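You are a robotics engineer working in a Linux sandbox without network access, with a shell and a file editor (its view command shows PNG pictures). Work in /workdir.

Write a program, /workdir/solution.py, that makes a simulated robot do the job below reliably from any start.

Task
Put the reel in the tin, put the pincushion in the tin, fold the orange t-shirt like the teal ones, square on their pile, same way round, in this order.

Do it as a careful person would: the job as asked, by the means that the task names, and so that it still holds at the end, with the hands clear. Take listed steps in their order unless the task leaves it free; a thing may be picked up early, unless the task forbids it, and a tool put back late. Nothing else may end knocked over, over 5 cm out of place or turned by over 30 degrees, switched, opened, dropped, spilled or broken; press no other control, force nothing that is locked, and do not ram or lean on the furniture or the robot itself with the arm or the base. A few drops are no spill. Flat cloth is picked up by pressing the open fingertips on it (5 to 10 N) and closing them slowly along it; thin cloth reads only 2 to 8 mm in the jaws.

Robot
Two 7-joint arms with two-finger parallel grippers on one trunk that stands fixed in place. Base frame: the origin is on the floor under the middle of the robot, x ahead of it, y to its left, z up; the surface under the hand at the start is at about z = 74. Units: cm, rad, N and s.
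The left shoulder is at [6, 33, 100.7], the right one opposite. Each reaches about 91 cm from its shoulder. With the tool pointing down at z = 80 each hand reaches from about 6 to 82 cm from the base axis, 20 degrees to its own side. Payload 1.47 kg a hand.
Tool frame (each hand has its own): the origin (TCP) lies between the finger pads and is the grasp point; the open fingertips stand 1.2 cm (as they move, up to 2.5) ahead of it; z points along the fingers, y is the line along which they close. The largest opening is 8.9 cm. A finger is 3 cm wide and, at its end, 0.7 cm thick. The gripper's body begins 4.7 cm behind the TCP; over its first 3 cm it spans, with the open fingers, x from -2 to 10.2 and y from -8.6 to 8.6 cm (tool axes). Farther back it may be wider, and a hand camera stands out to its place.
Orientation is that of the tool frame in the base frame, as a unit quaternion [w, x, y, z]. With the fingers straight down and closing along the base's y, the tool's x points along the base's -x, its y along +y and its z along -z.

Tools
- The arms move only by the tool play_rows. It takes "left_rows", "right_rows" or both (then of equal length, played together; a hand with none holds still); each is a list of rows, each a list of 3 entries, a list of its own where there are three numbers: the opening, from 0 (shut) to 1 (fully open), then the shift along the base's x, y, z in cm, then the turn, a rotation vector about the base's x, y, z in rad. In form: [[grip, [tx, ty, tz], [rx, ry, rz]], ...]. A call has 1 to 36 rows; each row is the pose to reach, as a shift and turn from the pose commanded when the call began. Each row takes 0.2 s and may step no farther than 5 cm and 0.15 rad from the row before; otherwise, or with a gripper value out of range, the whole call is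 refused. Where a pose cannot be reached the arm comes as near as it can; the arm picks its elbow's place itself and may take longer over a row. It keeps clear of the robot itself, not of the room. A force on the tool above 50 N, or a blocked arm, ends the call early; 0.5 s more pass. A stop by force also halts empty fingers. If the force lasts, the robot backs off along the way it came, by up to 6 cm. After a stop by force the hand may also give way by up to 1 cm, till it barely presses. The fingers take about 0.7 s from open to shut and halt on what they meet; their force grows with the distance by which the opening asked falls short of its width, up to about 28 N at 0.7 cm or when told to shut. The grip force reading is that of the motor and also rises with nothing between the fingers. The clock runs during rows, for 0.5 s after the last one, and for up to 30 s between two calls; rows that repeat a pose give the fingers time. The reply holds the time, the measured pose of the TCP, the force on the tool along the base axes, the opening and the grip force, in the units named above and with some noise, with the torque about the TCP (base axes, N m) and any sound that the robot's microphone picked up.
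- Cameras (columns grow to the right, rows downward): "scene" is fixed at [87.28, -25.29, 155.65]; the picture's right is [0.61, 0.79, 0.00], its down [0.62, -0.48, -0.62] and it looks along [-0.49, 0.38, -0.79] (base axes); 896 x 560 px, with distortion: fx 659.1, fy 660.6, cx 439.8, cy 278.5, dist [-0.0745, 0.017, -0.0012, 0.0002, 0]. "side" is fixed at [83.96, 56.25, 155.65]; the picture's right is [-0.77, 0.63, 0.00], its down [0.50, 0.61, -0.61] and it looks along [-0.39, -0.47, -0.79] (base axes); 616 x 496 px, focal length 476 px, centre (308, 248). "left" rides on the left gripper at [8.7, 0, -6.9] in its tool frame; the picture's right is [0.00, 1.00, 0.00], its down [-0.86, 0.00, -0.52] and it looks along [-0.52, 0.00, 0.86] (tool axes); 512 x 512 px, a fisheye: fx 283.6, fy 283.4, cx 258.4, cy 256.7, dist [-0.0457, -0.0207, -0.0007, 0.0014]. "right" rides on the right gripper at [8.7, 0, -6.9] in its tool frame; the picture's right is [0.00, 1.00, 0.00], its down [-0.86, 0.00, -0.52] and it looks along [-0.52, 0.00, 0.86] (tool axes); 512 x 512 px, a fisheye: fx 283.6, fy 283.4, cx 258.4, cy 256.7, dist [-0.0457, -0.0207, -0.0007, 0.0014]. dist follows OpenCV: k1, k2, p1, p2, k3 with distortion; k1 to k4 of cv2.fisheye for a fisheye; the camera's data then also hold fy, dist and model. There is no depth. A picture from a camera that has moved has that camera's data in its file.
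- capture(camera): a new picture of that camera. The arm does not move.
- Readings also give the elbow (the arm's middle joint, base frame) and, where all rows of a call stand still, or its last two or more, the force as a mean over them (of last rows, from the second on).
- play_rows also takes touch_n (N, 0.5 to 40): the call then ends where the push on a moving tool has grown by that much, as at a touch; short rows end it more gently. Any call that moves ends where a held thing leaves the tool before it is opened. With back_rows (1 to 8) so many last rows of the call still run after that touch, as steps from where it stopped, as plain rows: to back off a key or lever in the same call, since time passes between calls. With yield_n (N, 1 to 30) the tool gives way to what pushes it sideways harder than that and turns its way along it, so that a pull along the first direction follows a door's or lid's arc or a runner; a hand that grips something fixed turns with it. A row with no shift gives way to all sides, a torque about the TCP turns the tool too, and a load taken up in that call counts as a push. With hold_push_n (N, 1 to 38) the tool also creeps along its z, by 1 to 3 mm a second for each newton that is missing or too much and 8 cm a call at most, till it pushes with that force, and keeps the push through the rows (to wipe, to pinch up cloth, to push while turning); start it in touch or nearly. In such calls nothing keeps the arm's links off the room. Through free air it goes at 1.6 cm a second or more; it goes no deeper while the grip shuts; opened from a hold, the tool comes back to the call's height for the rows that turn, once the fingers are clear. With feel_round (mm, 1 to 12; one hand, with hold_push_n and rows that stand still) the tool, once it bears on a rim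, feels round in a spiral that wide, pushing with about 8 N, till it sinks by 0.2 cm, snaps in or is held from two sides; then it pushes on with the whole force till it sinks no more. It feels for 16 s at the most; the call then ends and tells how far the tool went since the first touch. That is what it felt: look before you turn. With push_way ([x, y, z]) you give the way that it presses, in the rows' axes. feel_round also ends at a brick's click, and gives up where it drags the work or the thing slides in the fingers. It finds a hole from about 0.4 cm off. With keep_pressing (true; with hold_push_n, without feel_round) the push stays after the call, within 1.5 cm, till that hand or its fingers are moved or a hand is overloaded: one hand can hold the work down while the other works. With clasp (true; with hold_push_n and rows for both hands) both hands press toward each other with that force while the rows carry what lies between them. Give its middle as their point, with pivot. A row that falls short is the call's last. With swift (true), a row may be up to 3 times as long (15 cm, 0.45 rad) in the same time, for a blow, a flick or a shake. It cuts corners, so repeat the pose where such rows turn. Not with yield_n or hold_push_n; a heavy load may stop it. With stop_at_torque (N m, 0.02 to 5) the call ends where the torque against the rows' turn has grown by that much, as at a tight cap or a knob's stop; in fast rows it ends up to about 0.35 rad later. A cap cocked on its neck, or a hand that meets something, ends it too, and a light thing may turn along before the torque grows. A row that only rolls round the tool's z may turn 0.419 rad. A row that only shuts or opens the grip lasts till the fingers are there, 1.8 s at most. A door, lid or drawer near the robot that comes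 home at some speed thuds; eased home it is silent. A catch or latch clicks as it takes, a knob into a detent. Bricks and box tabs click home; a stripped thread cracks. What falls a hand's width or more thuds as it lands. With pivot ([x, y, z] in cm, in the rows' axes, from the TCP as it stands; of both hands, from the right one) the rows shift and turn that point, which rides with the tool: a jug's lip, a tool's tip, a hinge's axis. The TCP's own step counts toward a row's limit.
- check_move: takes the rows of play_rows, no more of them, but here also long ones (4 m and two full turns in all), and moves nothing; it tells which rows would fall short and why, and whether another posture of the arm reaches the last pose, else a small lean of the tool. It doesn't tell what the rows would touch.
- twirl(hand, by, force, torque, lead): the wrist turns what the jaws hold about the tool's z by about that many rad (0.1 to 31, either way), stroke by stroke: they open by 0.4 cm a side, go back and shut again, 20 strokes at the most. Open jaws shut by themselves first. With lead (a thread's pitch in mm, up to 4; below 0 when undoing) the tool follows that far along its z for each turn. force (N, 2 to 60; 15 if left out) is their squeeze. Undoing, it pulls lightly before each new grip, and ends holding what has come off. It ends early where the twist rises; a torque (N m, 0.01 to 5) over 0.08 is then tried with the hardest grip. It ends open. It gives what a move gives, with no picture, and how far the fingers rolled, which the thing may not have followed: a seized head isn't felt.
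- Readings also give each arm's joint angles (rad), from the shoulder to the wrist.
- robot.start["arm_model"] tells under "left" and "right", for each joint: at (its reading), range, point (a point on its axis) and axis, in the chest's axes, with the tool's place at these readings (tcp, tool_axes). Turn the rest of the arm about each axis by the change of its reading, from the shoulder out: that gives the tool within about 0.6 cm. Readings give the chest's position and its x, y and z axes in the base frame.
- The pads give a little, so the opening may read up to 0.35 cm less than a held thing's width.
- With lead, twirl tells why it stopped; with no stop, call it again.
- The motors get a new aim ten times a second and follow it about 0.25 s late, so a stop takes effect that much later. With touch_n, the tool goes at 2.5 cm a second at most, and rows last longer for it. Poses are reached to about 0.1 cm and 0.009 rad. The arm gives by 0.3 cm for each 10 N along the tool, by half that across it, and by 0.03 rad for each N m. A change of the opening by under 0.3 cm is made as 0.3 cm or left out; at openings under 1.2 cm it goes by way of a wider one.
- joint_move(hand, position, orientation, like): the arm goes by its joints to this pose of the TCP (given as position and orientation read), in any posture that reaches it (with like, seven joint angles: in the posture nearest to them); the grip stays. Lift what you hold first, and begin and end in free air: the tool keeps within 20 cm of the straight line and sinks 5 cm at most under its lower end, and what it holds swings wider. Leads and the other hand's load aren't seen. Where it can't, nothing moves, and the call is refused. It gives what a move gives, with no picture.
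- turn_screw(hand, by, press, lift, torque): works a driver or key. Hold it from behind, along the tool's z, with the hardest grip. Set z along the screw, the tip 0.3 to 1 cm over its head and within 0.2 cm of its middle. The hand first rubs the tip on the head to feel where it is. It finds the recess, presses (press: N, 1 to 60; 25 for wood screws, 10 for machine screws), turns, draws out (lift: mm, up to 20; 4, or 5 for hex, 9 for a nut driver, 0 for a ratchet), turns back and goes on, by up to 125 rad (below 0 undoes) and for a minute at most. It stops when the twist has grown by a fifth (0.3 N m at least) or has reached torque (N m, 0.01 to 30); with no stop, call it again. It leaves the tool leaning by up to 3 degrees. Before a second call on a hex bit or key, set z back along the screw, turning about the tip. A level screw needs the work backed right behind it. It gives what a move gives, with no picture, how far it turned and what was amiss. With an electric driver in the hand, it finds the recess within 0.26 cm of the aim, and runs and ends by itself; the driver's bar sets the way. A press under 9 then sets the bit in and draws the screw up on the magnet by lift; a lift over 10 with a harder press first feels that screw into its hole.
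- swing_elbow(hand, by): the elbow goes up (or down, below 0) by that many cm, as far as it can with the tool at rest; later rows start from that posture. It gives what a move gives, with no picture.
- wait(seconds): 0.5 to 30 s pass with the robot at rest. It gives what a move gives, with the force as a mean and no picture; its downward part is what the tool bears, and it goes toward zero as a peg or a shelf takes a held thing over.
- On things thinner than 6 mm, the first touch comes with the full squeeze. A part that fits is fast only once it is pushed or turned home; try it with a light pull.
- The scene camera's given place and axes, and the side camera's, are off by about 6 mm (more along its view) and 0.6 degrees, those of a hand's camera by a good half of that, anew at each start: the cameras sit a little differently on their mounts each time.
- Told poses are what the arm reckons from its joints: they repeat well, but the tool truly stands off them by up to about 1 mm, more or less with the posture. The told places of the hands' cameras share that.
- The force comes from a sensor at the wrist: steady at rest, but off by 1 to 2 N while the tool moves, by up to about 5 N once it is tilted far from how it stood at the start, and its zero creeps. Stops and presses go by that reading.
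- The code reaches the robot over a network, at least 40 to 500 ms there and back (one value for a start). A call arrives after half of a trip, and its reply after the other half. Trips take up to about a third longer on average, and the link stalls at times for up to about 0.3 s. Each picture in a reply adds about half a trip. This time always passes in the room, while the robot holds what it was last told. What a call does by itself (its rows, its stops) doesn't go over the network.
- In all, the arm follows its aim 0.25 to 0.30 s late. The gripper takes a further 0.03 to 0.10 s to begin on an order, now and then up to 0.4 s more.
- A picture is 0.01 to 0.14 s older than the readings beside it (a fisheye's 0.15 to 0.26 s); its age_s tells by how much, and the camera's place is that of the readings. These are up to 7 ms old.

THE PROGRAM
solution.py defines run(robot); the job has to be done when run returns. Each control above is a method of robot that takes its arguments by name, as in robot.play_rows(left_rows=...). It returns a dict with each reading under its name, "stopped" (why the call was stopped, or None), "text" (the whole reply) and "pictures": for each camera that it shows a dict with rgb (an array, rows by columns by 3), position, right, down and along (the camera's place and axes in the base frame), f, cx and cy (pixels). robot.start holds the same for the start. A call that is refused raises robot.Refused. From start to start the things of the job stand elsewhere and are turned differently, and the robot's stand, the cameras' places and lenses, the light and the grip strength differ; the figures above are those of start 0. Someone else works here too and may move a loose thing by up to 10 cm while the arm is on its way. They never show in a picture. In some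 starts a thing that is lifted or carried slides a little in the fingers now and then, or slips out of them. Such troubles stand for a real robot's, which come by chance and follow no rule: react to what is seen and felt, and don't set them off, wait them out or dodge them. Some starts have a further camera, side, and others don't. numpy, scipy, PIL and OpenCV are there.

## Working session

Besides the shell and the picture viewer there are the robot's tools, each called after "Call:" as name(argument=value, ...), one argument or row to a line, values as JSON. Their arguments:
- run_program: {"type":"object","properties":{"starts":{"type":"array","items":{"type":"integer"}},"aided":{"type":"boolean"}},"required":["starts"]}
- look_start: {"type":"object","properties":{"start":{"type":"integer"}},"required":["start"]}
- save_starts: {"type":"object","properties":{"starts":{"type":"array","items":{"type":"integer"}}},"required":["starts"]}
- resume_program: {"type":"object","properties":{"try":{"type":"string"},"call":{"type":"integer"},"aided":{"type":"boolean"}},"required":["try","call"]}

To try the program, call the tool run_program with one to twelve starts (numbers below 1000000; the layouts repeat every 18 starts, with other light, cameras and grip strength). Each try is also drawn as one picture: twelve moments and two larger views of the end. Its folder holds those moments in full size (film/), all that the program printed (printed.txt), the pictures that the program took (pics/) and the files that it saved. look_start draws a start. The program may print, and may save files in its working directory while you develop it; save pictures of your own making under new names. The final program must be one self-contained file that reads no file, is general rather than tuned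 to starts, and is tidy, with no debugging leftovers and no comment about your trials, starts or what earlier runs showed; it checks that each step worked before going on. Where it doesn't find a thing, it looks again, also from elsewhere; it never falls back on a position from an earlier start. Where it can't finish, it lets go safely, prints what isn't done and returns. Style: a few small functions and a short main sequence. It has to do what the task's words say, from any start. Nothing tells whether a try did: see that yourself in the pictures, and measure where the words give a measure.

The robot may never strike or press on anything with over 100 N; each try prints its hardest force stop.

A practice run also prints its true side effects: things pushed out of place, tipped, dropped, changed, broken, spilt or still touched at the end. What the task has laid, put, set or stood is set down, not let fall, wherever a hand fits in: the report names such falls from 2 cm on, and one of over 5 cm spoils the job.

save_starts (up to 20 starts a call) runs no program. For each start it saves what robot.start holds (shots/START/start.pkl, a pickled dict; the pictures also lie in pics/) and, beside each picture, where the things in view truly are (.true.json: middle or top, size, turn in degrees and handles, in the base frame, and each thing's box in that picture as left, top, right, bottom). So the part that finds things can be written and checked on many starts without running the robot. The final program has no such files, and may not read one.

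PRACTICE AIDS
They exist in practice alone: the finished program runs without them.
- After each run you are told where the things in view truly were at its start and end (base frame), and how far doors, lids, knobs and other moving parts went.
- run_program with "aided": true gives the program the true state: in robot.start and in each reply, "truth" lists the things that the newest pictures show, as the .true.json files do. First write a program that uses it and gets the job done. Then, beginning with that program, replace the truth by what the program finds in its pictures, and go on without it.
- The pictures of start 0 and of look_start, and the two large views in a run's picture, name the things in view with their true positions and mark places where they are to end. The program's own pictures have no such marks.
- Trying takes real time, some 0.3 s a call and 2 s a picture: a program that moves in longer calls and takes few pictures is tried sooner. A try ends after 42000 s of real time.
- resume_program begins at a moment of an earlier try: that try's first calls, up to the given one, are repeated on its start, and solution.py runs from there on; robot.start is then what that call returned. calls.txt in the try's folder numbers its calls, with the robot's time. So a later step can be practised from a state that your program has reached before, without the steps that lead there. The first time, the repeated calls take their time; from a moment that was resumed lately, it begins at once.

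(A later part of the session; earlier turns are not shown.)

```bash
cd /workdir && cat src/a_motion.py src/b_vision.py
```

```text
"""Put the reel and the pincushion in the tin, then fold the orange t-shirt onto the teal pile.

Lengths are in cm in the base frame; tilts and rolls are in degrees.
"""
from itertools import product

import cv2
import numpy as np
from scipy import ndimage
from scipy.optimize import least_squares
from scipy.spatial.transform import Rotation as Rot

HANDS = ('left', 'right')
OTHER = {'left': 'right', 'right': 'left'}
SIDE = {'left': 1, 'right': -1}
SHOULDER = {h: np.array([6., 33. * SIDE[h], 100.7]) for h in HANDS}
UP = np.array([0., 0., 1.])
TABLE = 74.          # height of the table top
OPEN = 8.88          # widest opening of the jaws
TIPS = 2.4           # how far nearly shut fingertips stand ahead of the TCP
REACH = 63.          # farthest that the wrist is taken from the shoulder


class Failed(Exception):
    """A step didn't work."""


# ---------------------------------------------------------------- geometry

def unit(v):
    v = np.asarray(v, float)
    return v / (np.linalg.norm(v) + 1e-12)


def at(p, z):
    return np.array([p[0], p[1], z], float)


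def level(v):
    return unit(at(v, 0))


def across(v):
    """The level direction a quarter turn to the left of v."""
    return level([-v[1], v[0]])


def gap(a, b):
    return float(np.hypot(a[0] - b[0], a[1] - b[1]))


def outward(hand, p):
    return level(at(p, 0) - SHOULDER[hand])


def nearest_hand(*points):
    return min(HANDS, key=lambda h: max(gap(p, SHOULDER[h]) for p in points))


def wrist_axes(hand, p, z):
    """Tool axes for the direction z with the last joint in mid range: camera outside or on top."""
    x = unit(np.cross(z, across(outward(hand, p - 24.7 * z))))
    return np.stack([x, np.cross(z, x), z], 1)


def wrist(hand, p, z):
    """The wrist's place as seen from the shoulder."""
    return p - 24.7 * z - 7.6 * wrist_axes(hand, p, z)[:, 0] - SHOULDER[hand]


def lean(way, tilt):
    return np.sin(np.radians(tilt)) * level(way) - np.cos(np.radians(tilt)) * UP


def least_tilt(hand, p, way, wish=0):
    """The lean toward way that is nearest to wish and leaves the arm neither stretched nor cramped, or None."""
    for tilt in sorted(range(-44, 91, 2), key=lambda t: abs(t - wish)):
        w = wrist(hand, p, lean(way, tilt))
        if 28 < np.linalg.norm(w) < REACH and w @ outward(hand, p) > 22:
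            return tilt
    return None


def rolled(hand, p, z, roll):
    return Rot.from_matrix(wrist_axes(hand, p, z)) * Rot.from_rotvec([0, 0, np.radians(roll)])


def roll_of(hand, p, turn):
    axes = turn.as_matrix()
    x = wrist_axes(hand, p, axes[:, 2]).T @ axes[:, 0]
    return np.degrees(np.arctan2(x[1], x[0]))


def facing(hand, p, tilt=0):
    """Tool orientation at p that leans away from the shoulder by tilt, or as the reach needs it."""
    needed = least_tilt(hand, p, outward(hand, p), tilt)
    if needed is None:
        needed = 60 if gap(p, SHOULDER[hand]) > 50 else -44
    return rolled(hand, p, lean(outward(hand, p), needed), 0)


def squared(hand, p, camera, way, tilt=0):
    """Orientation with the camera on the given side, leaning toward way by tilt or as the reach needs it."""
    needed = least_tilt(hand, p, way, tilt)
    if needed is None:
        return None
    z = lean(way, needed)
    x = Rot.from_rotvec(across(way) * -np.radians(needed)).apply(level(camera))
    return Rot.from_matrix(np.stack([x, np.cross(z, x), z], 1))


def beside(hand, p, closing):
    """The camera's side, away from the shoulder, for jaws that close along the given line."""
    return across(closing) * (1 if across(closing) @ outward(hand, p) >= 0 else -1)


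def upright(hand, p, closing, tilt=0):
    """Orientation with both fingertips level, closing along the given line, leaning only for reach."""
    way = beside(hand, p, closing)
    return squared(hand, p, way, way, tilt)


def in_reach(hand, p, turn):
    """The pose, leant outward about the fingertips if the arm would not reach it otherwise."""
    tips, nudge = p + TIPS * turn.apply(UP), Rot.from_rotvec(across(outward(hand, p)) * -.02)
    for _ in range(50):
        stretch = [np.linalg.norm(wrist(hand, p, t.apply(UP))) for t in (turn, nudge * turn)]
        if stretch[0] < REACH + .5 or stretch[1] > stretch[0]:
            break
        turn = nudge * turn
        p = tips - TIPS * turn.apply(UP)
    return p, turn


def tips_at(p, turn, clearance):
    """The TCP's place when the nearly shut fingertips are so far above the table at p."""
    x, y, z = turn.as_matrix().T
    return at(p, TABLE + clearance + .8 * abs(x[2]) + .7 * abs(y[2])) - TIPS * z


def elbow_up(hand, p, tilt):
    """Joint angles for p with the elbow on top and the tool leaning outward."""
    way = outward(hand, p)
    w = wrist(hand, p, lean(way, tilt))
    upper, fore = 29.77, 35.13
    bend = np.arccos(np.clip((w @ w - upper ** 2 - fore ** 2) / (2 * upper * fore), -1, 1))
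    q2 = np.arctan2(w @ way, w[2]) - np.arctan2(fore * np.sin(bend), upper + fore * np.cos(bend)) - .177
    q4 = bend + .4
    return [-SIDE[hand] * np.arctan2(way[1], way[0]), q2, 0., q4, 0., np.pi - np.radians(tilt) - q2 - q4, 0.]


def between(hand, a, b, t):
    """The pose at the share t of the way from a to b, with lean and roll blended as the arm sees them."""
    def plane(p):
        return np.stack([outward(hand, p), across(outward(hand, p)), UP], 1)

    p = a[0] + (b[0] - a[0]) * t
    za, zb = (plane(pose[0]).T @ pose[1].apply(UP) for pose in (a, b))
    ra, rb = roll_of(hand, a[0], a[1]), roll_of(hand, b[0], b[1])
    return p, rolled(hand, p, plane(p) @ unit(za + (zb - za) * t), ra + (rb - ra) * t), a[2] + (b[2] - a[2]) * t


# ---------------------------------------------------------------- the robot

class Rig:
    """Moves the hands through waypoints (place, orientation, opening in cm); None keeps a value."""

    def __init__(self, robot):
        self.robot = robot
        self.state = dict(robot.start)
        self.jaws = {h: 0. if robot.start[h + '_finger_force'] > 8 else self.opening(h) for h in HANDS}

    def call(self, tool, **arguments):
        reply = getattr(self.robot, tool)(**arguments)
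        self.state.update(reply)
        return reply

    def place(self, hand):
        return np.array(self.state[hand + '_position'], float)

    def turn(self, hand):
        return Rot.from_quat(np.roll(self.state[hand + '_orientation'], -1))

    def opening(self, hand):
        return self.state[hand + '_opening']

    def force(self, hand):
        return np.array(self.state[hand + '_contact_force'], float)

    def picture(self, camera):
        picture = dict(self.call('capture', camera=camera)['pictures'][camera])
        picture['jaws'] = self.opening(camera) if camera in HANDS else None
        return picture

    def unwind(self, hand, p, tilt):
        """Go by the joints to p, with the elbow up and the wrist in mid range."""
        turn = rolled(hand, p, lean(outward(hand, p), tilt), 0)
        self.call('joint_move', hand=hand, position=p.tolist(), orientation=np.roll(turn.as_quat(), 1).tolist(),
                  like=[float(q) for q in elbow_up(hand, p, tilt)])

    def raise_elbow(self, hand):
        """Bring the elbow back on top if it has drifted to a side."""
        way = level(wrist(hand, self.place(hand), self.turn(hand).apply(UP)))
        if abs((np.array(self.state[hand + '_elbow']) - SHOULDER[hand]) @ across(way)) > 8:
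            self.call('swing_elbow', hand=hand, by=10)

    def _rows(self, ways, step, turn):
        now = {h: (self.place(h), self.turn(h), self.jaws[h]) for h in ways}
        poses = {h: [now[h]] for h in ways}
        for k in range(max(map(len, ways.values()))):
            aims, count = {}, 1
            for hand, way in ways.items():
                point = way[k] if k < len(way) else (None, None, None)
                p, aim, jaws = (old if new is None else new for old, new in zip(now[hand], point))
                aims[hand] = (*in_reach(hand, p, aim), jaws)
                count = max(count, *point[3:], int(np.ceil(np.linalg.norm(aims[hand][0] - now[hand][0]) / step)))
            for _ in range(8):
                legs = {h: [now[h]] + [between(h, now[h], aims[h], (i + 1) / count) for i in range(count)] for h in ways}
                widest = max((b[1] * a[1].inv()).magnitude() for leg in legs.values() for a, b in zip(leg, leg[1:]))
                if widest <= turn:
                    break
                count = min(max(count + 1, int(count * widest / turn)), 72)
            for hand in ways:
                poses[hand] += legs[hand][1:]
            now = aims
        return poses

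    def move(self, ways, step=4.8, **options):
        """Play the waypoints of one or both hands; a fourth entry is a leg's least number of rows.

        Returns True if the hands got there without a stop.
        """
        ways = {h: way if isinstance(way, list) else [way] for h, way in ways.items()}
        poses = self._rows(ways, step, .43 if options.get('swift') else .143)
        for first in range(0, max(map(len, poses.values())) - 1, 36):
            rows = {}
            for hand, path in poses.items():
                p0, turn0, _ = path[first]
                part = path[first + 1:first + 37]
                rows[hand + '_rows'] = [[float(np.clip(jaws / OPEN, 0, 1)), (p - p0).tolist(),
                                         (turn * turn0.inv()).as_rotvec().tolist()] for p, turn, jaws in part]
                self.jaws[hand] = part[-1][2]
            if self.call('play_rows', **rows, **options)['stopped']:
                return False
        return all(np.linalg.norm(self.place(h) - poses[h][-1][0]) < 1.5 for h in ways)

    def travel(self, hand, p, turn, jaws=None):
        """Waypoints that take a hand to p over everything on the table."""
        here, safe = self.place(hand), TABLE + 15
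        way = [(at(here, safe), None, None)] if here[2] < safe - 2 and gap(here, p) > 4 else []
        if p[2] < safe - 2 and gap(here, p) > 4:
            way.append((at(p, safe), turn, jaws))
        return way + [(p, turn, jaws)]

    def rest(self, hand):
        """Waypoints that take a hand out of the other's way."""
        p = np.array([37., 36. if hand == 'left' else -44., 120.])
        return self.travel(hand, p, facing(hand, p), OPEN)

    def reach(self, aims):
        """Take hands to their aims (place, orientation, opening); a hand without one, which is empty, makes room."""
        ways = {hand: self.travel(hand, *aim) for hand, aim in aims.items()}
        for hand, aim in aims.items():
            other = OTHER[hand]
            if other not in aims and gap(self.place(other), self.rest(other)[-1][0]) > 5:
                ways[other] = self.rest(other)
                if gap(self.place(other), aim[0]) < 35:
                    ways[hand] = [(None, None, None)] * len(ways[other]) + ways[hand]
        arrived = self.move(ways)
        for hand in ways:
            self.raise_elbow(hand)
        return arrived

# ---------------------------------------------------------------- seeing

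HUES = {'orange': (12, 34, .4), 'red': (-15, 11, .42), 'blue': (205, 245, .33), 'teal': (150, 192, .25),
        'yellow': (36, 70, .25)}     # from, to, least saturation


def project(picture, points):
    """Pixel columns and rows of points, and whether the camera has a free view of them."""
    axes = np.array([picture['right'], picture['down'], picture['along']], 'f4')
    x, y, z = np.moveaxis((points - np.array(picture['position'])).astype('f4') @ axes.T, -1, 0)
    k = picture.get('dist', np.zeros(5))
    if picture.get('model') == 'fisheye':
        r = np.hypot(x, y) + 1e-6
        angle = np.arctan2(r, z)
        scale = angle * np.polyval([*k[3::-1], 1], angle ** 2) / r
        u, v = x * scale, y * scale
        between_fingers = (np.abs(u) < .29) & (v < .5) & ((picture.get('jaws') or 0) > 8.5)
        free = (angle < 1.) & ((v < .06) | between_fingers)
    else:
        u, v = x / np.maximum(z, 1), y / np.maximum(z, 1)
        r2 = np.minimum(u * u + v * v, 2)
        scale = np.polyval([k[4], k[1], k[0], 1], r2)
        u, v, free = u * scale, v * scale, (z > 1) & (r2 < 1.2)
    u, v = u * picture['f'] + picture['cx'], v * picture.get('fy', picture['f']) + picture['cy']
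    height, width = picture['rgb'].shape[:2]
    return u.astype('f4'), v.astype('f4'), free & (u > 1) & (v > 1) & (u < width - 2) & (v < height - 2)


class Map:
    """A picture redrawn to scale on a square of a plane, level unless other axes are given."""

    def __init__(self, picture, middle, half, cell, rows=(1, 0, 0), columns=(0, 1, 0)):
        self.cell, self.axes = cell, np.array([rows, columns], float)
        self.origin = middle - half * self.axes.sum(0)
        size = int(2 * half / cell) + 1
        self.points = self.spot(np.moveaxis(np.indices((size, size)), 0, -1))
        u, v, self.seen = project(picture, self.points)
        self.rgb = cv2.remap(picture['rgb'], u, v, cv2.INTER_LINEAR)
        hsv = cv2.cvtColor(cv2.blur(self.rgb.astype('f4') / 255, (2, 2)), cv2.COLOR_RGB2HSV)
        self.hue, self.saturation, self.value = (hsv[..., 0] + 30) % 360 - 30, hsv[..., 1], hsv[..., 2]

    def spot(self, index):
        return self.origin + np.asarray(index) @ self.axes * self.cell

    def sample(self, image, points):
        index = (points - self.origin) @ self.axes.T / self.cell
        return ndimage.map_coordinates(image.astype('f4'), np.moveaxis(index, -1, 0), order=1)

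    def colour(self, name):
        low, high, strength = HUES[name]
        return (self.hue > low) & (self.hue < high) & (self.saturation > strength) & (self.value > .1) & self.seen

    def morph(self, mask, operation, width):
        size = int(width / self.cell) | 1
        disc = cv2.getStructuringElement(cv2.MORPH_ELLIPSE, (size, size))
        return cv2.morphologyEx(mask.astype('u1'), operation, disc) > 0

    def area(self, mask):
        return mask.sum() * self.cell ** 2

    def blobs(self, mask, least, most=np.inf):
        """The filled patches of a mask with an area in the given range, largest first."""
        labels, _ = ndimage.label(ndimage.binary_fill_holes(mask))
        areas = np.bincount(labels.ravel()) * self.cell ** 2
        return [labels == i for i in np.argsort(-areas) if i and least < areas[i] < most]

    def whole(self, mask):
        """Whether a patch lies entirely within what was seen."""
        rim = ndimage.binary_dilation(mask, iterations=2)
        return self.seen[rim].all() and not (rim[[0, -1]].any() or rim[:, [0, -1]].any())

    def box(self, mask):
        """Middle, long direction, length and width of the smallest rectangle round a patch."""
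        middle, (a, b), angle = cv2.minAreaRect(np.argwhere(mask).astype('f4'))
        angle = np.radians(angle if a >= b else angle + 90)
        return Thing(self.spot(middle), np.array([np.cos(angle), np.sin(angle)]) @ self.axes,
                     (max(a, b) + .5) * self.cell, (min(a, b) + .5) * self.cell)


class Thing:
    """A rectangle on the table."""

    def __init__(self, middle, way, length, width):
        self.middle, self.way, self.length, self.width = middle, way, length, width

    def distance(self, points):
        """How far points lie outside the rectangle (below 0: inside)."""
        offset = points - self.middle
        along = np.abs(offset @ self.way) - self.length / 2
        side = np.abs(offset @ across(self.way)) - self.width / 2
        return np.hypot(np.maximum(along, 0), np.maximum(side, 0)) + np.minimum(np.maximum(along, side), 0)

    def outline(self):
        grid = np.linspace(-.5, .5, 5)
        return np.array([self.middle + a * self.length * self.way + b * self.width * across(self.way)
                         for a in grid for b in grid if .5 in (abs(a), abs(b))])


class Table:
    """The table's near edge: the longest straight step from bright floor to dark top."""

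    def __init__(self, pictures):
        points, darker = [], []
        for picture in pictures:
            view = Map(picture, np.array([50., -15., TABLE]), 80, .5)
            slope = np.stack(np.gradient(cv2.GaussianBlur(np.log(view.value + .03), (0, 0), 1.5)), -1)
            steep = np.linalg.norm(slope, axis=-1)
            strong = ndimage.binary_erosion(view.seen, iterations=5) & (steep > .035) & ~view.morph(
                view.saturation > .4, cv2.MORPH_DILATE, 4)
            points.append(view.points[strong][:, :2])
            darker.append(-slope[strong] / steep[strong][:, None])
        points, darker = np.concatenate(points), np.concatenate(darker)
        best = 0
        for angle in np.radians(np.arange(-65, 65.1, .5)):
            way = np.array([np.cos(angle), np.sin(angle)])
            votes, depths = np.histogram(points[darker @ way > .97] @ way, np.arange(28, 70, .5))
            votes = ndimage.gaussian_filter1d(votes.astype(float), 2)
            if votes.max() > best:
                best, self.inward, self.near = votes.max(), at(way, 0), depths[votes.argmax()] + .25
        if not best:
            raise Failed("the table's edge was not found")
        self.left = across(self.inward)

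    def depth(self, points):
        return points @ self.inward - self.near

    def spot(self, sideways, depth, height=0.):
        return self.left * sideways + self.inward * (self.near + depth) + UP * (TABLE + height)

    def covers(self, points):
        return (self.depth(points) > -2) & (self.depth(points) < 66)


def see_small(view, on_table, colour):
    """The reel (orange, with pale ends) or the pincushion (red, on a pale base)."""
    coloured = view.colour(colour) & on_table
    if colour == 'red':
        found = view.blobs(view.morph(coloured, cv2.MORPH_OPEN, 1.2), 5, 30)
    else:
        least = view.rgb.min(-1)
        pale = (least > 1.35 * np.median(least[on_table & view.seen])) & on_table
        shirt = view.morph(view.morph(coloured, cv2.MORPH_CLOSE, .6), cv2.MORPH_OPEN, 5)
        coloured &= ~view.morph(shirt, cv2.MORPH_DILATE, 1)
        pale &= view.morph(coloured, cv2.MORPH_DILATE, 2)
        found = view.blobs(view.morph(view.morph(coloured | pale, cv2.MORPH_CLOSE, .6), cv2.MORPH_OPEN, 1.6), 5, 30)
        found = [b for b in found if view.area(b & pale) > .35 and view.area(b & coloured) > 2]
        found.sort(key=lambda b: -view.area(b & pale))
    return next((view.box(b) for b in found if view.whole(b)), None)


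def see_tin(view, on_table):
    mask = view.morph(view.colour('blue') & on_table, cv2.MORPH_CLOSE, 1.5)
    found = view.blobs(view.morph(mask, cv2.MORPH_OPEN, .8), 90, 280)
    return next((view.box(b) for b in found if view.whole(b)), None)


def see_pile(view, on_table):
    """The teal pile, with its direction toward the collar."""
    found = view.blobs(view.morph(view.colour('teal') & on_table, cv2.MORPH_OPEN, 2), 250, 800)
    if not found or not view.whole(found[0]):
        return None
    pile = view.box(found[0])
    shade = np.log(view.value + .03)
    marks = np.abs(ndimage.gaussian_filter(shade, .3 / view.cell) - ndimage.gaussian_filter(shade, 1. / view.cell))
    ends = [Thing(pile.middle + sign * 5.5 * pile.way, pile.way, 6, 11).distance(view.points) < 0 for sign in (1, -1)]
    if marks[ends[1]].mean() > marks[ends[0]].mean():
        pile.way = -pile.way
    return pile


def see_shirt(view, on_table):
    """The patch that the orange shirt covers, or None."""
    mask = view.morph(view.colour('orange') & on_table, cv2.MORPH_CLOSE, .8)
    found = view.blobs(view.morph(mask, cv2.MORPH_OPEN, .8), 120)
    return found[0] if found else None


def see_heap(view, on_table):
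    mask = see_shirt(view, on_table)
    return view.box(mask) if mask is not None and view.whole(mask) else None


SEEN_AT = {'reel': 1.6, 'pincushion': 2.2, 'tin': 3.2, 'pile': 4., 'shirt': 1.}    # height of each outline


def see(name, picture, table, near=None):
    """Find a thing in a picture, near a given place or anywhere on the table; None if it isn't there."""
    z = TABLE + SEEN_AT[name]
    if near is None:
        view = Map(picture, at(picture['position'], z), 55, .25)
    else:
        view = Map(picture, at(near, z), 34 if name in ('pile', 'shirt') else 22, .15)
    on_table = table.covers(view.points) & view.seen
    if not on_table.any():
        return None
    if name in ('reel', 'pincushion'):
        return see_small(view, on_table, 'orange' if name == 'reel' else 'red')
    return {'tin': see_tin, 'pile': see_pile, 'shirt': see_heap}[name](view, on_table)
```

```bash
cd /workdir && cat src/c_tin.py src/d_shape.py src/e_air.py src/f_fold.py src/dbg.py
```

```text
# ---------------------------------------------------------------- looking round

def overlook(hand, target, height):
    """A pose from which the hand's camera sees the target from about that far above."""
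    way = outward(hand, target)
    for tilt in range(8, 71, 2):
        z, sight = lean(way, tilt), lean(way, tilt - 8)
        eye = at(target, TABLE) - sight * height
        p = eye - 8.7 * wrist_axes(hand, eye, z)[:, 0] + 6.9 * z
        p += way * max(0, 44 - gap(p, SHOULDER[hand]))
        if np.linalg.norm(wrist(hand, p, z)) < REACH:
            break
    return p, rolled(hand, p, z, 0)


class Scene:
    """What is known of the table and where the things were last seen."""

    def __init__(self, rig):
        self.rig, self.last, self.picture = rig, {}, None
        pictures = [dict(rig.state['pictures'][h], jaws=rig.opening(h)) for h in HANDS]
        for hand in HANDS:
            rig.unwind(hand, np.array([48., 27. * SIDE[hand], 108.]), 24)
        pictures = [rig.picture(h) for h in HANDS] + pictures
        self.table = Table(pictures)
        for name in SEEN_AT:
            self.last[name] = next(filter(None, (see(name, p, self.table) for p in pictures)), None)

    def view(self, target, height, hand=None):
        """A picture of the target from above, taken by the given hand or else the nearer one."""
        hand = hand or nearest_hand(target)
        self.rig.reach({hand: overlook(hand, target, height)})
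        self.picture = self.rig.picture(hand)
        return self.picture

    def find(self, name, hand=None):
        """Look closely at a thing where it was last seen; if it isn't there, search the table."""
        height = 40 if name in ('pile', 'shirt') else 30
        hands = [hand] if hand else HANDS
        lookouts = [(h, SHOULDER[h] + far * np.array([np.cos(a), np.sin(a), 0]))
                    for far in (60, 76) for a in (0, -.8, .6) for h in hands if a * SIDE[h] < .5 or h == 'right']
        for lookout in [None] + lookouts:
            if lookout:
                self.last[name] = see(name, self.view(lookout[1], 46, lookout[0]), self.table) or self.last[name]
            for _ in range(3):
                guess = self.last[name]
                if guess is None:
                    break
                self.last[name] = thing = see(name, self.view(guess.middle, height, hand), self.table, guess.middle)
                if thing and gap(thing.middle, guess.middle) < 5:
                    return thing
        raise Failed(f'the {name} was not found')


# ---------------------------------------------------------------- reel and pincushion

WIDTH = {'reel': 3., 'pincushion': 4.2}


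def standing(p, turn, clearance):
    """The TCP's place when the pads' ends are at p and the fingertips clear the table by so much."""
    z = turn.apply(UP)
    return at(p - 1.2 * z, TABLE + clearance - TIPS * z[2] + 1.5 * np.hypot(z[0], z[1]))


def tilt_of(turn):
    return np.degrees(np.arccos(np.clip(-turn.apply(UP)[2], -1, 1)))


def grips(name, thing, hand, picture):
    """Ways to take a thing as (orientation, width), those with free room and little lean first."""
    view = Map(picture, thing.middle, 9, .2)
    clutter = (view.saturation > .35) & (thing.distance(view.points) > .8)
    if name == 'reel':
        ways = [(across(thing.way), 3., 0), (thing.way, 4.4, 12)]
    else:
        ways = [(Rot.from_rotvec(UP * a).apply(across(outward(hand, thing.middle))), 4.2, 5 * abs(a))
                for a in np.linspace(-1.5, 1.5, 9)]
    rated = []
    for closing, width, dislike in ways:
        turn = upright(hand, at(thing.middle, TABLE + 6), closing)
        if turn is not None:
            fingers = Thing(thing.middle, closing, width + 5, 3.6).distance(view.points) < 0
            rated.append((dislike + tilt_of(turn) + 8 * view.area(clutter & fingers), turn, width))
    return [r[1:] for r in sorted(rated, key=lambda r: r[0])]


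def holds(rig, hand, width):
    return abs(rig.opening(hand) - width) < 1.6


def pick(rig, scene, name, hand):
    """Take the reel or the pincushion; returns its width in the jaws and the tool's lean, or None."""
    thing = scene.find(name, hand)
    ways = grips(name, thing, hand, rig.picture(hand))
    if not ways:
        return None
    turn, width = ways[0]
    p = standing(thing.middle, turn, .4)
    rig.reach({hand: (p + 7 * UP, turn, width + 2.2)})
    again = see(name, rig.picture(hand), scene.table, thing.middle)
    if again and gap(again.middle, thing.middle) > 1.5:
        scene.last[name] = again
        return None
    rig.move({hand: (p, turn, None)}, step=2, touch_n=6)
    if rig.place(hand)[2] < p[2] + .8:
        rig.move({hand: (None, None, 0, 2)})
    if rig.jaws[hand] or not holds(rig, hand, width):
        rig.move({hand: [(None, None, width + 2.2), (p + 10 * UP, None, None)]})
        return None
    rig.move({hand: (p + 10 * UP, None, None)}, step=2.5)
    return width, tilt_of(turn)


def set_down(rig, hand, spot, turn, floor, width):
    """Lower what the hand holds until it stands on the floor at spot, let go and rise."""
    p = standing(spot, turn, floor + .4)
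    rig.reach({hand: (p + 8 * UP, turn)})
    if holds(rig, hand, width):
        rig.move({hand: (p + 3.5 * UP, turn, None)}, step=2.5)
        rig.move({hand: (p - .3 * UP, turn, None)}, step=1, touch_n=3)
        rig.move({hand: [(None, None, width + 1.4, 3), (p + 10 * UP, None, None)]}, step=2.5)
    rig.move({hand: (None, None, OPEN)})


def free_spot(scene, hand):
    """A clear place on the table that both hands reach, for passing a thing on."""
    spots = np.array([scene.table.spot(s, d) for s in range(-50, 51, 2) for d in range(6, 30, 2)])
    room = np.min([t.distance(spots) for t in scene.last.values() if t], axis=0)
    far = [max(gap(p, SHOULDER[OTHER[hand]]), gap(p, SHOULDER[hand])) for p in spots]
    return spots[np.argmin(far + 10 * np.maximum(7 - room, 0))]


def slot(scene, name, tin):
    """The place in the tin for a thing: in the half that the other thing leaves free."""
    other = scene.last['reel' if name == 'pincushion' else 'pincushion']
    inside = other and tin.distance(other.middle) < 0
    halves = [tin.middle + sign * 2.9 * tin.way for sign in (1, -1)]
    return max(halves, key=lambda p: gap(p, other.middle) if inside else -np.linalg.norm(p[:2]))


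def put_in_tin(rig, scene, name):
    for _ in range(8):
        tin = scene.find('tin')
        thing = scene.find(name)
        if tin.distance(thing.middle) < -1:
            return
        hand = nearest_hand(thing.middle, tin.middle)
        passing = max(gap(t.middle, SHOULDER[hand]) for t in (thing, tin)) > 78
        hand = nearest_hand(thing.middle) if passing else hand
        passing = passing and hand != nearest_hand(tin.middle)
        held = pick(rig, scene, name, hand)
        if not held:
            rig.move({hand: (None, None, OPEN)})
            continue
        width, tilt = held
        if passing:
            spot = free_spot(scene, hand)
            closings, floor = [across(outward(hand, spot))], 0
        else:
            tin = scene.find('tin', hand)
            spot, closings, floor = slot(scene, name, tin), [across(tin.way), tin.way], .4
        turns = [upright(hand, at(spot, TABLE + 8), c, tilt) for c in closings]
        turn = min((t for t in turns if t is not None), key=lambda t: tilt_of(t) // 12)
        set_down(rig, hand, spot, turn, floor, width)
        scene.last[name] = Thing(spot, tin.way, 4, 4)
    raise Failed(f'the {name} could not be put in the tin')


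# ---------------------------------------------------------------- the shirt's shape and the room it needs

# half of the flat shirt's outline: how far from the hem, how far from the middle line
HALF = np.array([(0, 16), (25.5, 16), (23, 19.2), (30, 25.5), (38.5, 14.5), (43, 7), (41, 4), (40.5, 0)])
LANE = np.array([(-1, 16), (21, 16), (23, 19.2), (30, 25.5), (50, 25.5), (50, 0)])    # what it sweeps when laid
HEM_DEPTH = 40.     # how far from the table's edge the hem lies for folding


class Frame:
    """The shirt's place: the middle of its hem and the direction to its collar."""

    def __init__(self, hem, way):
        self.hem, self.way, self.left = at(hem, TABLE), level(way), across(way)

    def spot(self, along, side):
        return self.hem + along * self.way + side * self.left

    def local(self, points):
        return (points - self.hem) @ np.array([self.way, self.left]).T


def outside(half, points):
    """How far points (along, side) lie outside the outline that has the given half."""
    outline = np.concatenate([half, half[::-1] * (1, -1)]).astype('f4')
    return -np.array([cv2.pointPolygonTest(outline, (float(a), float(b)), True) for a, b in points])


def fit(half, rim, frame):
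    """The frame near the given one in which the outline fits the rim's points best."""
    pivot = frame.spot(20, 0)

    def moved(x):
        way = Rot.from_rotvec(UP * x[2] / 20).apply(frame.way)
        return Frame(pivot + at(x, 0) - 20 * way, way)

    x = np.ones(3) * .1
    for scale in (2., .5):
        x = least_squares(lambda x: outside(half, moved(x - 10).local(rim)), x + 10, loss='cauchy', f_scale=scale,
                          diff_step=.01, max_nfev=15).x - 10
    return moved(x)


def look_at_shirt(scene, target, hand=None, height=48, lift=.4):
    """Points of the cloth that lies on the table, and of its free rim."""
    view = Map(scene.view(target, height, hand), at(target, TABLE + lift), 44, .2)
    depth = scene.table.depth(view.points)
    mask = see_shirt(view, (depth > -3) & (depth < 66) & (scene.last['tin'].distance(view.points) > 0))
    if mask is None:
        raise Failed('the shirt is not where it was laid')
    rim = mask & ~ndimage.binary_erosion(mask) & ndimage.binary_erosion(view.seen, iterations=3) & (depth > 1)
    return view.points[mask], view.points[rim][::3]


def room(frame, thing):
    return outside(LANE, frame.local(thing.outline())).min()


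def radius(p):
    return min(gap(p, SHOULDER[hand]) for hand in HANDS)


def choose_lane(scene):
    """The frame for folding, hem away from the robot: clear of the pile, in reach, and if possible clear of the tin."""
    table, tin, pile = scene.table, scene.last['tin'], scene.last['pile']

    def cost(frame):
        far = max(radius(frame.spot(2, side)) for side in (-13, 0, 13))
        laying = max(gap(frame.spot(20, -22 * SIDE[hand]), SHOULDER[hand]) for hand in HANDS)
        return (9 * max(2 - room(frame, pile), 0) + 3 * max(far - 82, 0) + 3 * max(laying - 84, 0) + .1 * far
                + (room(frame, tin) < 1.5) * (3 + .3 * gap(frame.hem, pile.middle)))

    ends = sorted(thing.middle @ table.left for thing in (tin, pile))
    return min((Frame(table.spot(s, HEM_DEPTH), -table.inward) for s in np.arange(ends[0] + 15, ends[0] + 50)), key=cost)


def slide_tin(rig, scene, goal):
    """Take the tin by its rim and slide it to the goal."""
    tin = scene.find('tin')
    hand, shift = nearest_hand(tin.middle, goal), at(goal - tin.middle, 0)
    walls = [(tin.middle + sign * (size / 2 - .4) * normal, normal, dislike) for sign in (1, -1)
             for normal, size, dislike in ((across(tin.way), tin.width, 0), (tin.way, tin.length, 25))]
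    rated = []
    for p, normal, dislike in walls:
        turn = upright(hand, at(max(p, p + shift, key=lambda p: gap(p, SHOULDER[hand])), TABLE + 8), normal)
        if turn is not None:
            rated.append((dislike + tilt_of(turn), tips_at(p, turn, 1.5), turn))
    if not rated:
        return
    _, p, turn = min(rated, key=lambda r: r[0])
    rig.reach({hand: (p + 7 * UP, turn, 2.6)})
    rig.move({hand: (p + 3 * UP, None, None)})
    rig.move({hand: (p, None, None)}, step=1.5, touch_n=6)
    if rig.place(hand)[2] < p[2] + .8:
        rig.move({hand: [(None, None, 0), (p + shift, None, None), (None, None, 2.6)]}, step=1.5)
    rig.move({hand: (rig.place(hand) + 8 * UP, None, None)}, step=2.5)


def clear_lane(rig, scene, frame):
    """Slide the tin out of the shirt's way if it is in it."""
    for _ in range(3):
        tin = scene.find('tin')
        if room(frame, tin) > 1:
            return
        shifts = [scene.table.left * s + scene.table.inward * d for s in range(0, 25, 2) for d in range(0, 17, 2)]
        free = [s for s in shifts if room(frame, Thing(tin.middle + s, tin.way, tin.length, tin.width)) > 2.5]
        slide_tin(rig, scene, tin.middle + min(free, key=lambda s: np.linalg.norm(s) + max(radius(tin.middle + s) - 72, 0)))

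# ---------------------------------------------------------------- opening the shirt in the air

HANG = np.array([59., 17., 131.])     # where the left hand holds the shirt up
HANG_WAY = np.array([-.47, .88, 0.])  # where the held tip points then, so that the other sleeve hangs toward the right hand


def has_cloth(rig, hand):
    return rig.opening(hand) > .1


def find_flap(scene, toward=None):
    """The flap that sticks out farthest from the heap, or toward a given side: its middle and the way it points."""
    heap = scene.find('shirt')
    view = Map(scene.picture, at(heap.middle, TABLE + 1), 36, .2)
    mask = see_shirt(view, scene.table.covers(view.points))
    cloth, blunt = view.points[mask], view.points[view.morph(mask, cv2.MORPH_OPEN, 5 if toward is None else 2.5)]
    tip = blunt[(np.linalg.norm(blunt - cloth.mean(0), axis=1) if toward is None else blunt @ toward).argmax()]
    flap = cloth[np.linalg.norm(cloth - tip, axis=1) < 6].mean(0)
    return flap, level(unit(tip - flap) + unit(tip - cloth.mean(0)))


def astride(hand, p, camera):
    """Orientation with level fingertips at p and the camera on the given side, or None if out of reach."""
    return squared(hand, at(p, TABLE + 6), camera, beside(hand, p, across(camera)))


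def take_flap(rig, p, way):
    """Grip a flap across, with the left hand if it can; returns the hand and whether the tip is on the camera's side."""
    rated = []
    for hand, side, twist in product(HANDS, (1, -1), (0, 15, -15, 30, -30)):
        turn = astride(hand, p, side * Rot.from_rotvec(UP * np.radians(twist)).apply(way))
        if turn is not None:
            strain = tilt_of(turn) + max(abs(roll_of(hand, p, turn)) - 125, 0) + 20 * (side != SIDE[hand])
            rated.append((strain + .8 * abs(twist) + 55 * (hand == 'right'), hand, side, turn))
    if not rated:
        raise Failed('the shirt is out of reach')
    _, hand, side, turn = min(rated, key=lambda r: r[0])
    slant = turn.apply(UP) @ way
    low = tips_at(p + way * (.7 + 2 * max(slant, 0)), turn, .3 - .3 * abs(slant))
    rig.reach({hand: (low + 6 * UP, turn, 5.6)})
    rig.move({hand: [(low, None, None, 3), (None, None, 0)]})
    return hand, side


def carrying(hand, p, clearance, camera, tilt=0):
    """A waypoint with the fingertips so far above p and the camera on the given side."""
    way = outward(hand, p)
    for back in range(40):
        turn = squared(hand, at(p - back * way, TABLE + clearance + TIPS), camera, way, tilt)
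        if turn is not None:
            return tips_at(p - back * way, turn, clearance), turn, None
    raise Failed('a place is out of reach')


def rise(rig, hand):
    """A waypoint that lifts the shirt off the table."""
    here = rig.place(hand)
    return carrying(hand, here - 6 * outward(hand, here), 38, rig.turn(hand).apply([1, 0, 0]) + 1e-3 * outward(hand, here))


def pass_flap(rig, scene, lane, side):
    """Lay the flap that the right hand holds within the left hand's reach, pointing to the table's edge."""
    inward, spot = scene.table.inward, lane.spot(HEM_DEPTH - 8, 0)
    camera = -side * inward
    rig.move({'right': [rise(rig, 'right'), carrying('right', spot + 30 * inward, 42, camera),
                        carrying('right', spot + 5 * inward, 8, camera), carrying('right', spot, .5, camera),
                        (None, None, 5.), carrying('right', spot, 9, camera)]})
    scene.last['shirt'] = Thing(spot + 14 * inward, inward, 36, 18)


def side_look(target, z, back, tilt=58, jaws=OPEN):
    """The right hand's pose at height z that points at the target from so far away."""
    p = at(target - back * outward('right', target), z)
    return p, rolled('right', p, lean(outward('right', p), tilt), 0), jaws


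def hanging(picture, top):
    """The hanging shirt's outline on the upright plane under top that faces the camera."""
    view = Map(picture, top - 42 * UP, 24, .15, rows=-UP, columns=across(top - picture['position']))
    found = view.blobs(view.morph(view.colour('orange'), cv2.MORPH_OPEN, .5), 4)
    return view, found[0] if found else None


def lowest_tip(rig, top):
    """The lowest point of the shirt that hangs from top, from two looks of the right hand."""
    picture = rig.picture('right')
    view, mask = hanging(picture, top)
    if mask is None:
        return None
    cloth = view.points[mask]
    tip = cloth[cloth[:, 2] < cloth[:, 2].min() + .5].mean(0)
    ray = unit(tip - picture['position'])
    rig.move({'right': side_look(tip, tip[2] + 10, 13)})
    picture = rig.picture('right')
    view, mask = hanging(picture, top)
    if mask is None:
        return None
    eye, normal = np.array(picture['position']), np.cross(*view.axes)
    line = tip + np.arange(-13, 12, .1)[:, None] * ray
    shadows = eye + (line - eye) * (((top - eye) @ normal) / ((line - eye) @ normal))[:, None]
    inside = np.max([view.sample(mask, shadows + d * view.axes[1]) for d in (-.5, 0, .5)], axis=0) > .5
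    return line[inside.argmax()] if inside.any() else None


def hang(rig, side):
    """Hold the shirt up in front of the right hand's camera; returns the place above its lowest tips."""
    turn, top = squared('left', HANG, side * HANG_WAY, outward('left', HANG)), HANG - 8 * HANG_WAY - 4 * outward('left', HANG)
    first = rise(rig, 'left') if rig.place('left')[2] < 100 else (None, None, None)
    rig.move({'left': [first, (HANG, turn, None), (None, None, None, 4)],
              'right': [(None, None, OPEN), side_look(top, 92, 14)]})
    return top


def take_tip(rig, tip):
    """Grip a hanging tip with the right hand."""
    rig.move({'right': [side_look(tip, tip[2] + 3, 6, 70, 5.), side_look(tip, tip[2] + 1.5, -.3, 71, 5.), (None, None, 0)]},
             step=4)
    return has_cloth(rig, 'right')


def spread(table, frame, span, cameras, path):
    """Waypoints for both hands, span apart across the frame, from (depth, clearance) pairs."""
    return {hand: [carrying(hand, table.spot(frame.hem @ table.left + SIDE[hand] * span / 2, depth), clearance, cameras[hand])
                   for depth, clearance in path] for hand in HANDS}


def deepest(table, frame, span, clearance):
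    """How far onto the table both hands reach, span apart and at that height."""
    for depth in np.arange(HEM_DEPTH, 0, -1):
        spots = {h: table.spot(frame.hem @ table.left + SIDE[h] * span / 2, depth, clearance + TIPS) for h in HANDS}
        if all(least_tilt(h, p, outward(h, p)) is not None for h, p in spots.items()):
            return depth
    raise Failed('the two hands do not reach the table together')

# ---------------------------------------------------------------- folding

def pinch(rig, aims, width):
    """Gather cloth with one or both hands; aims gives each a place, an orientation and the side of the finger that stays."""
    low = {hand: tips_at(p, turn, -.05) for hand, (p, turn, _) in aims.items()}
    start = {hand: low[hand] - aims[hand][2] * width / 2 for hand in aims}
    rig.reach({hand: (start[hand] + 5 * UP, aims[hand][1], width) for hand in aims})
    free = {hand: rig.force(hand)[2] for hand in aims}
    rig.move({hand: (start[hand], None, None, 3) for hand in aims})
    closing = {}
    for hand in aims:
        z = rig.place(hand)[2] - np.clip((7 - rig.force(hand)[2] + free[hand]) / 22, -.6, .4)
        closing[hand] = [(at(start[hand], z), None, None), (at(low[hand], z), None, 0, 3)]
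    rig.move(closing)
    return all(has_cloth(rig, hand) for hand in aims)


def arc(start, end, turn_at, height):
    """Waypoints that turn a flap over from start to end; turn_at gives the orientation for a place and a share."""
    way = []
    for angle in np.radians([35, 70, 105, 140, 180]):
        share = (1 - np.cos(angle)) / 2
        p, clearance = start + (end - start) * share, .36 * gap(start, end) * np.sin(angle) + share * height
        turn = turn_at(at(p, TABLE + clearance + TIPS), share)
        way.append((tips_at(p, turn, clearance), turn, None))
    return way


def hem_corners(cloth, inward):
    """The ends of the cloth's longest straight edge that faces away from the robot, for the left and the right hand."""
    hull = cv2.approxPolyDP(cv2.convexHull(cloth[:, :2].astype('f4'), clockwise=False), 1., True)[:, 0]
    ends = max(zip(hull, np.roll(hull, -1, 0)), key=lambda e: gap(*e) * (across(e[0] - e[1]) @ inward) ** 5)
    return {'left': at(ends[1], TABLE), 'right': at(ends[0], TABLE)}

import json, time, pickle
LOG = open('log.txt', 'w'); T0 = time.time()
def log(*a): print(*a, file=LOG, flush=True)
_call = Rig.call
def _logged(self, tool, **a):
    import sys
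    r = _call(self, tool, **a); self.n = getattr(self, 'n', 0) + 1; L = self.state
    f = sys._getframe(1); who = []
    while f and len(who) < 3 and f.f_code.co_name != '<module>':
        if f.f_code.co_name not in ('move', 'picture', 'reach', 'view'): who.append(f'{f.f_code.co_name}:{f.f_lineno}')
        f = f.f_back
    if tool == 'capture':
        p = r['pictures'][a['camera']]
        meta = {k: (v.tolist() if hasattr(v, 'tolist') else v) for k, v in p.items() if k != 'rgb'}
        meta['jaws'] = L.get(a['camera'] + '_opening'); meta['who'] = who; meta['truth'] = shirt_truth(self)
        name = f"c{self.n:03d}_{a['camera']}"
        json.dump(meta, open(name + '.json', 'w')); cv2.imwrite(name + '.png', p['rgb'][..., ::-1])
        T = meta['truth']
        log(f'#{self.n} pic', name, who[:2], json.dumps([T['own_corners'], T['neck'], T['lies_open'], T['top_z']]) if T and who[-1][:3] not in ('put', 'fin', '__i', 'pic') else '')
    else:
        hs = [h for h in HANDS if h + '_rows' in a or a.get('hand') == h]
        log(f'#{self.n}', tool[:5], len(a.get('left_rows') or a.get('right_rows') or []), who[:2], 't=%.1f r=%d' % (L['clock'], time.time() - T0),
            *[f"{h[0].upper()}{np.round(self.place(h),1).tolist()} F{np.round(self.force(h),1).tolist()} o={self.opening(h)} e={L[h+'_elbow'][1]:.0f} q={np.round(L[h+'_joint angles'],1).tolist()}".replace(', ', ',') for h in hs])
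        extra = [l for l in r['text'].split('\n') if not l.startswith(('left_', 'right_', 'clock', 'chest', 'left joints', 'right joints'))]
        if extra: log('   TEXT', extra)
    return r
Rig.call = _logged
def shirt_truth(rig):
    for t in rig.state.get('truth') or []:
        if t['name'] == 'orange t-shirt': return t
```

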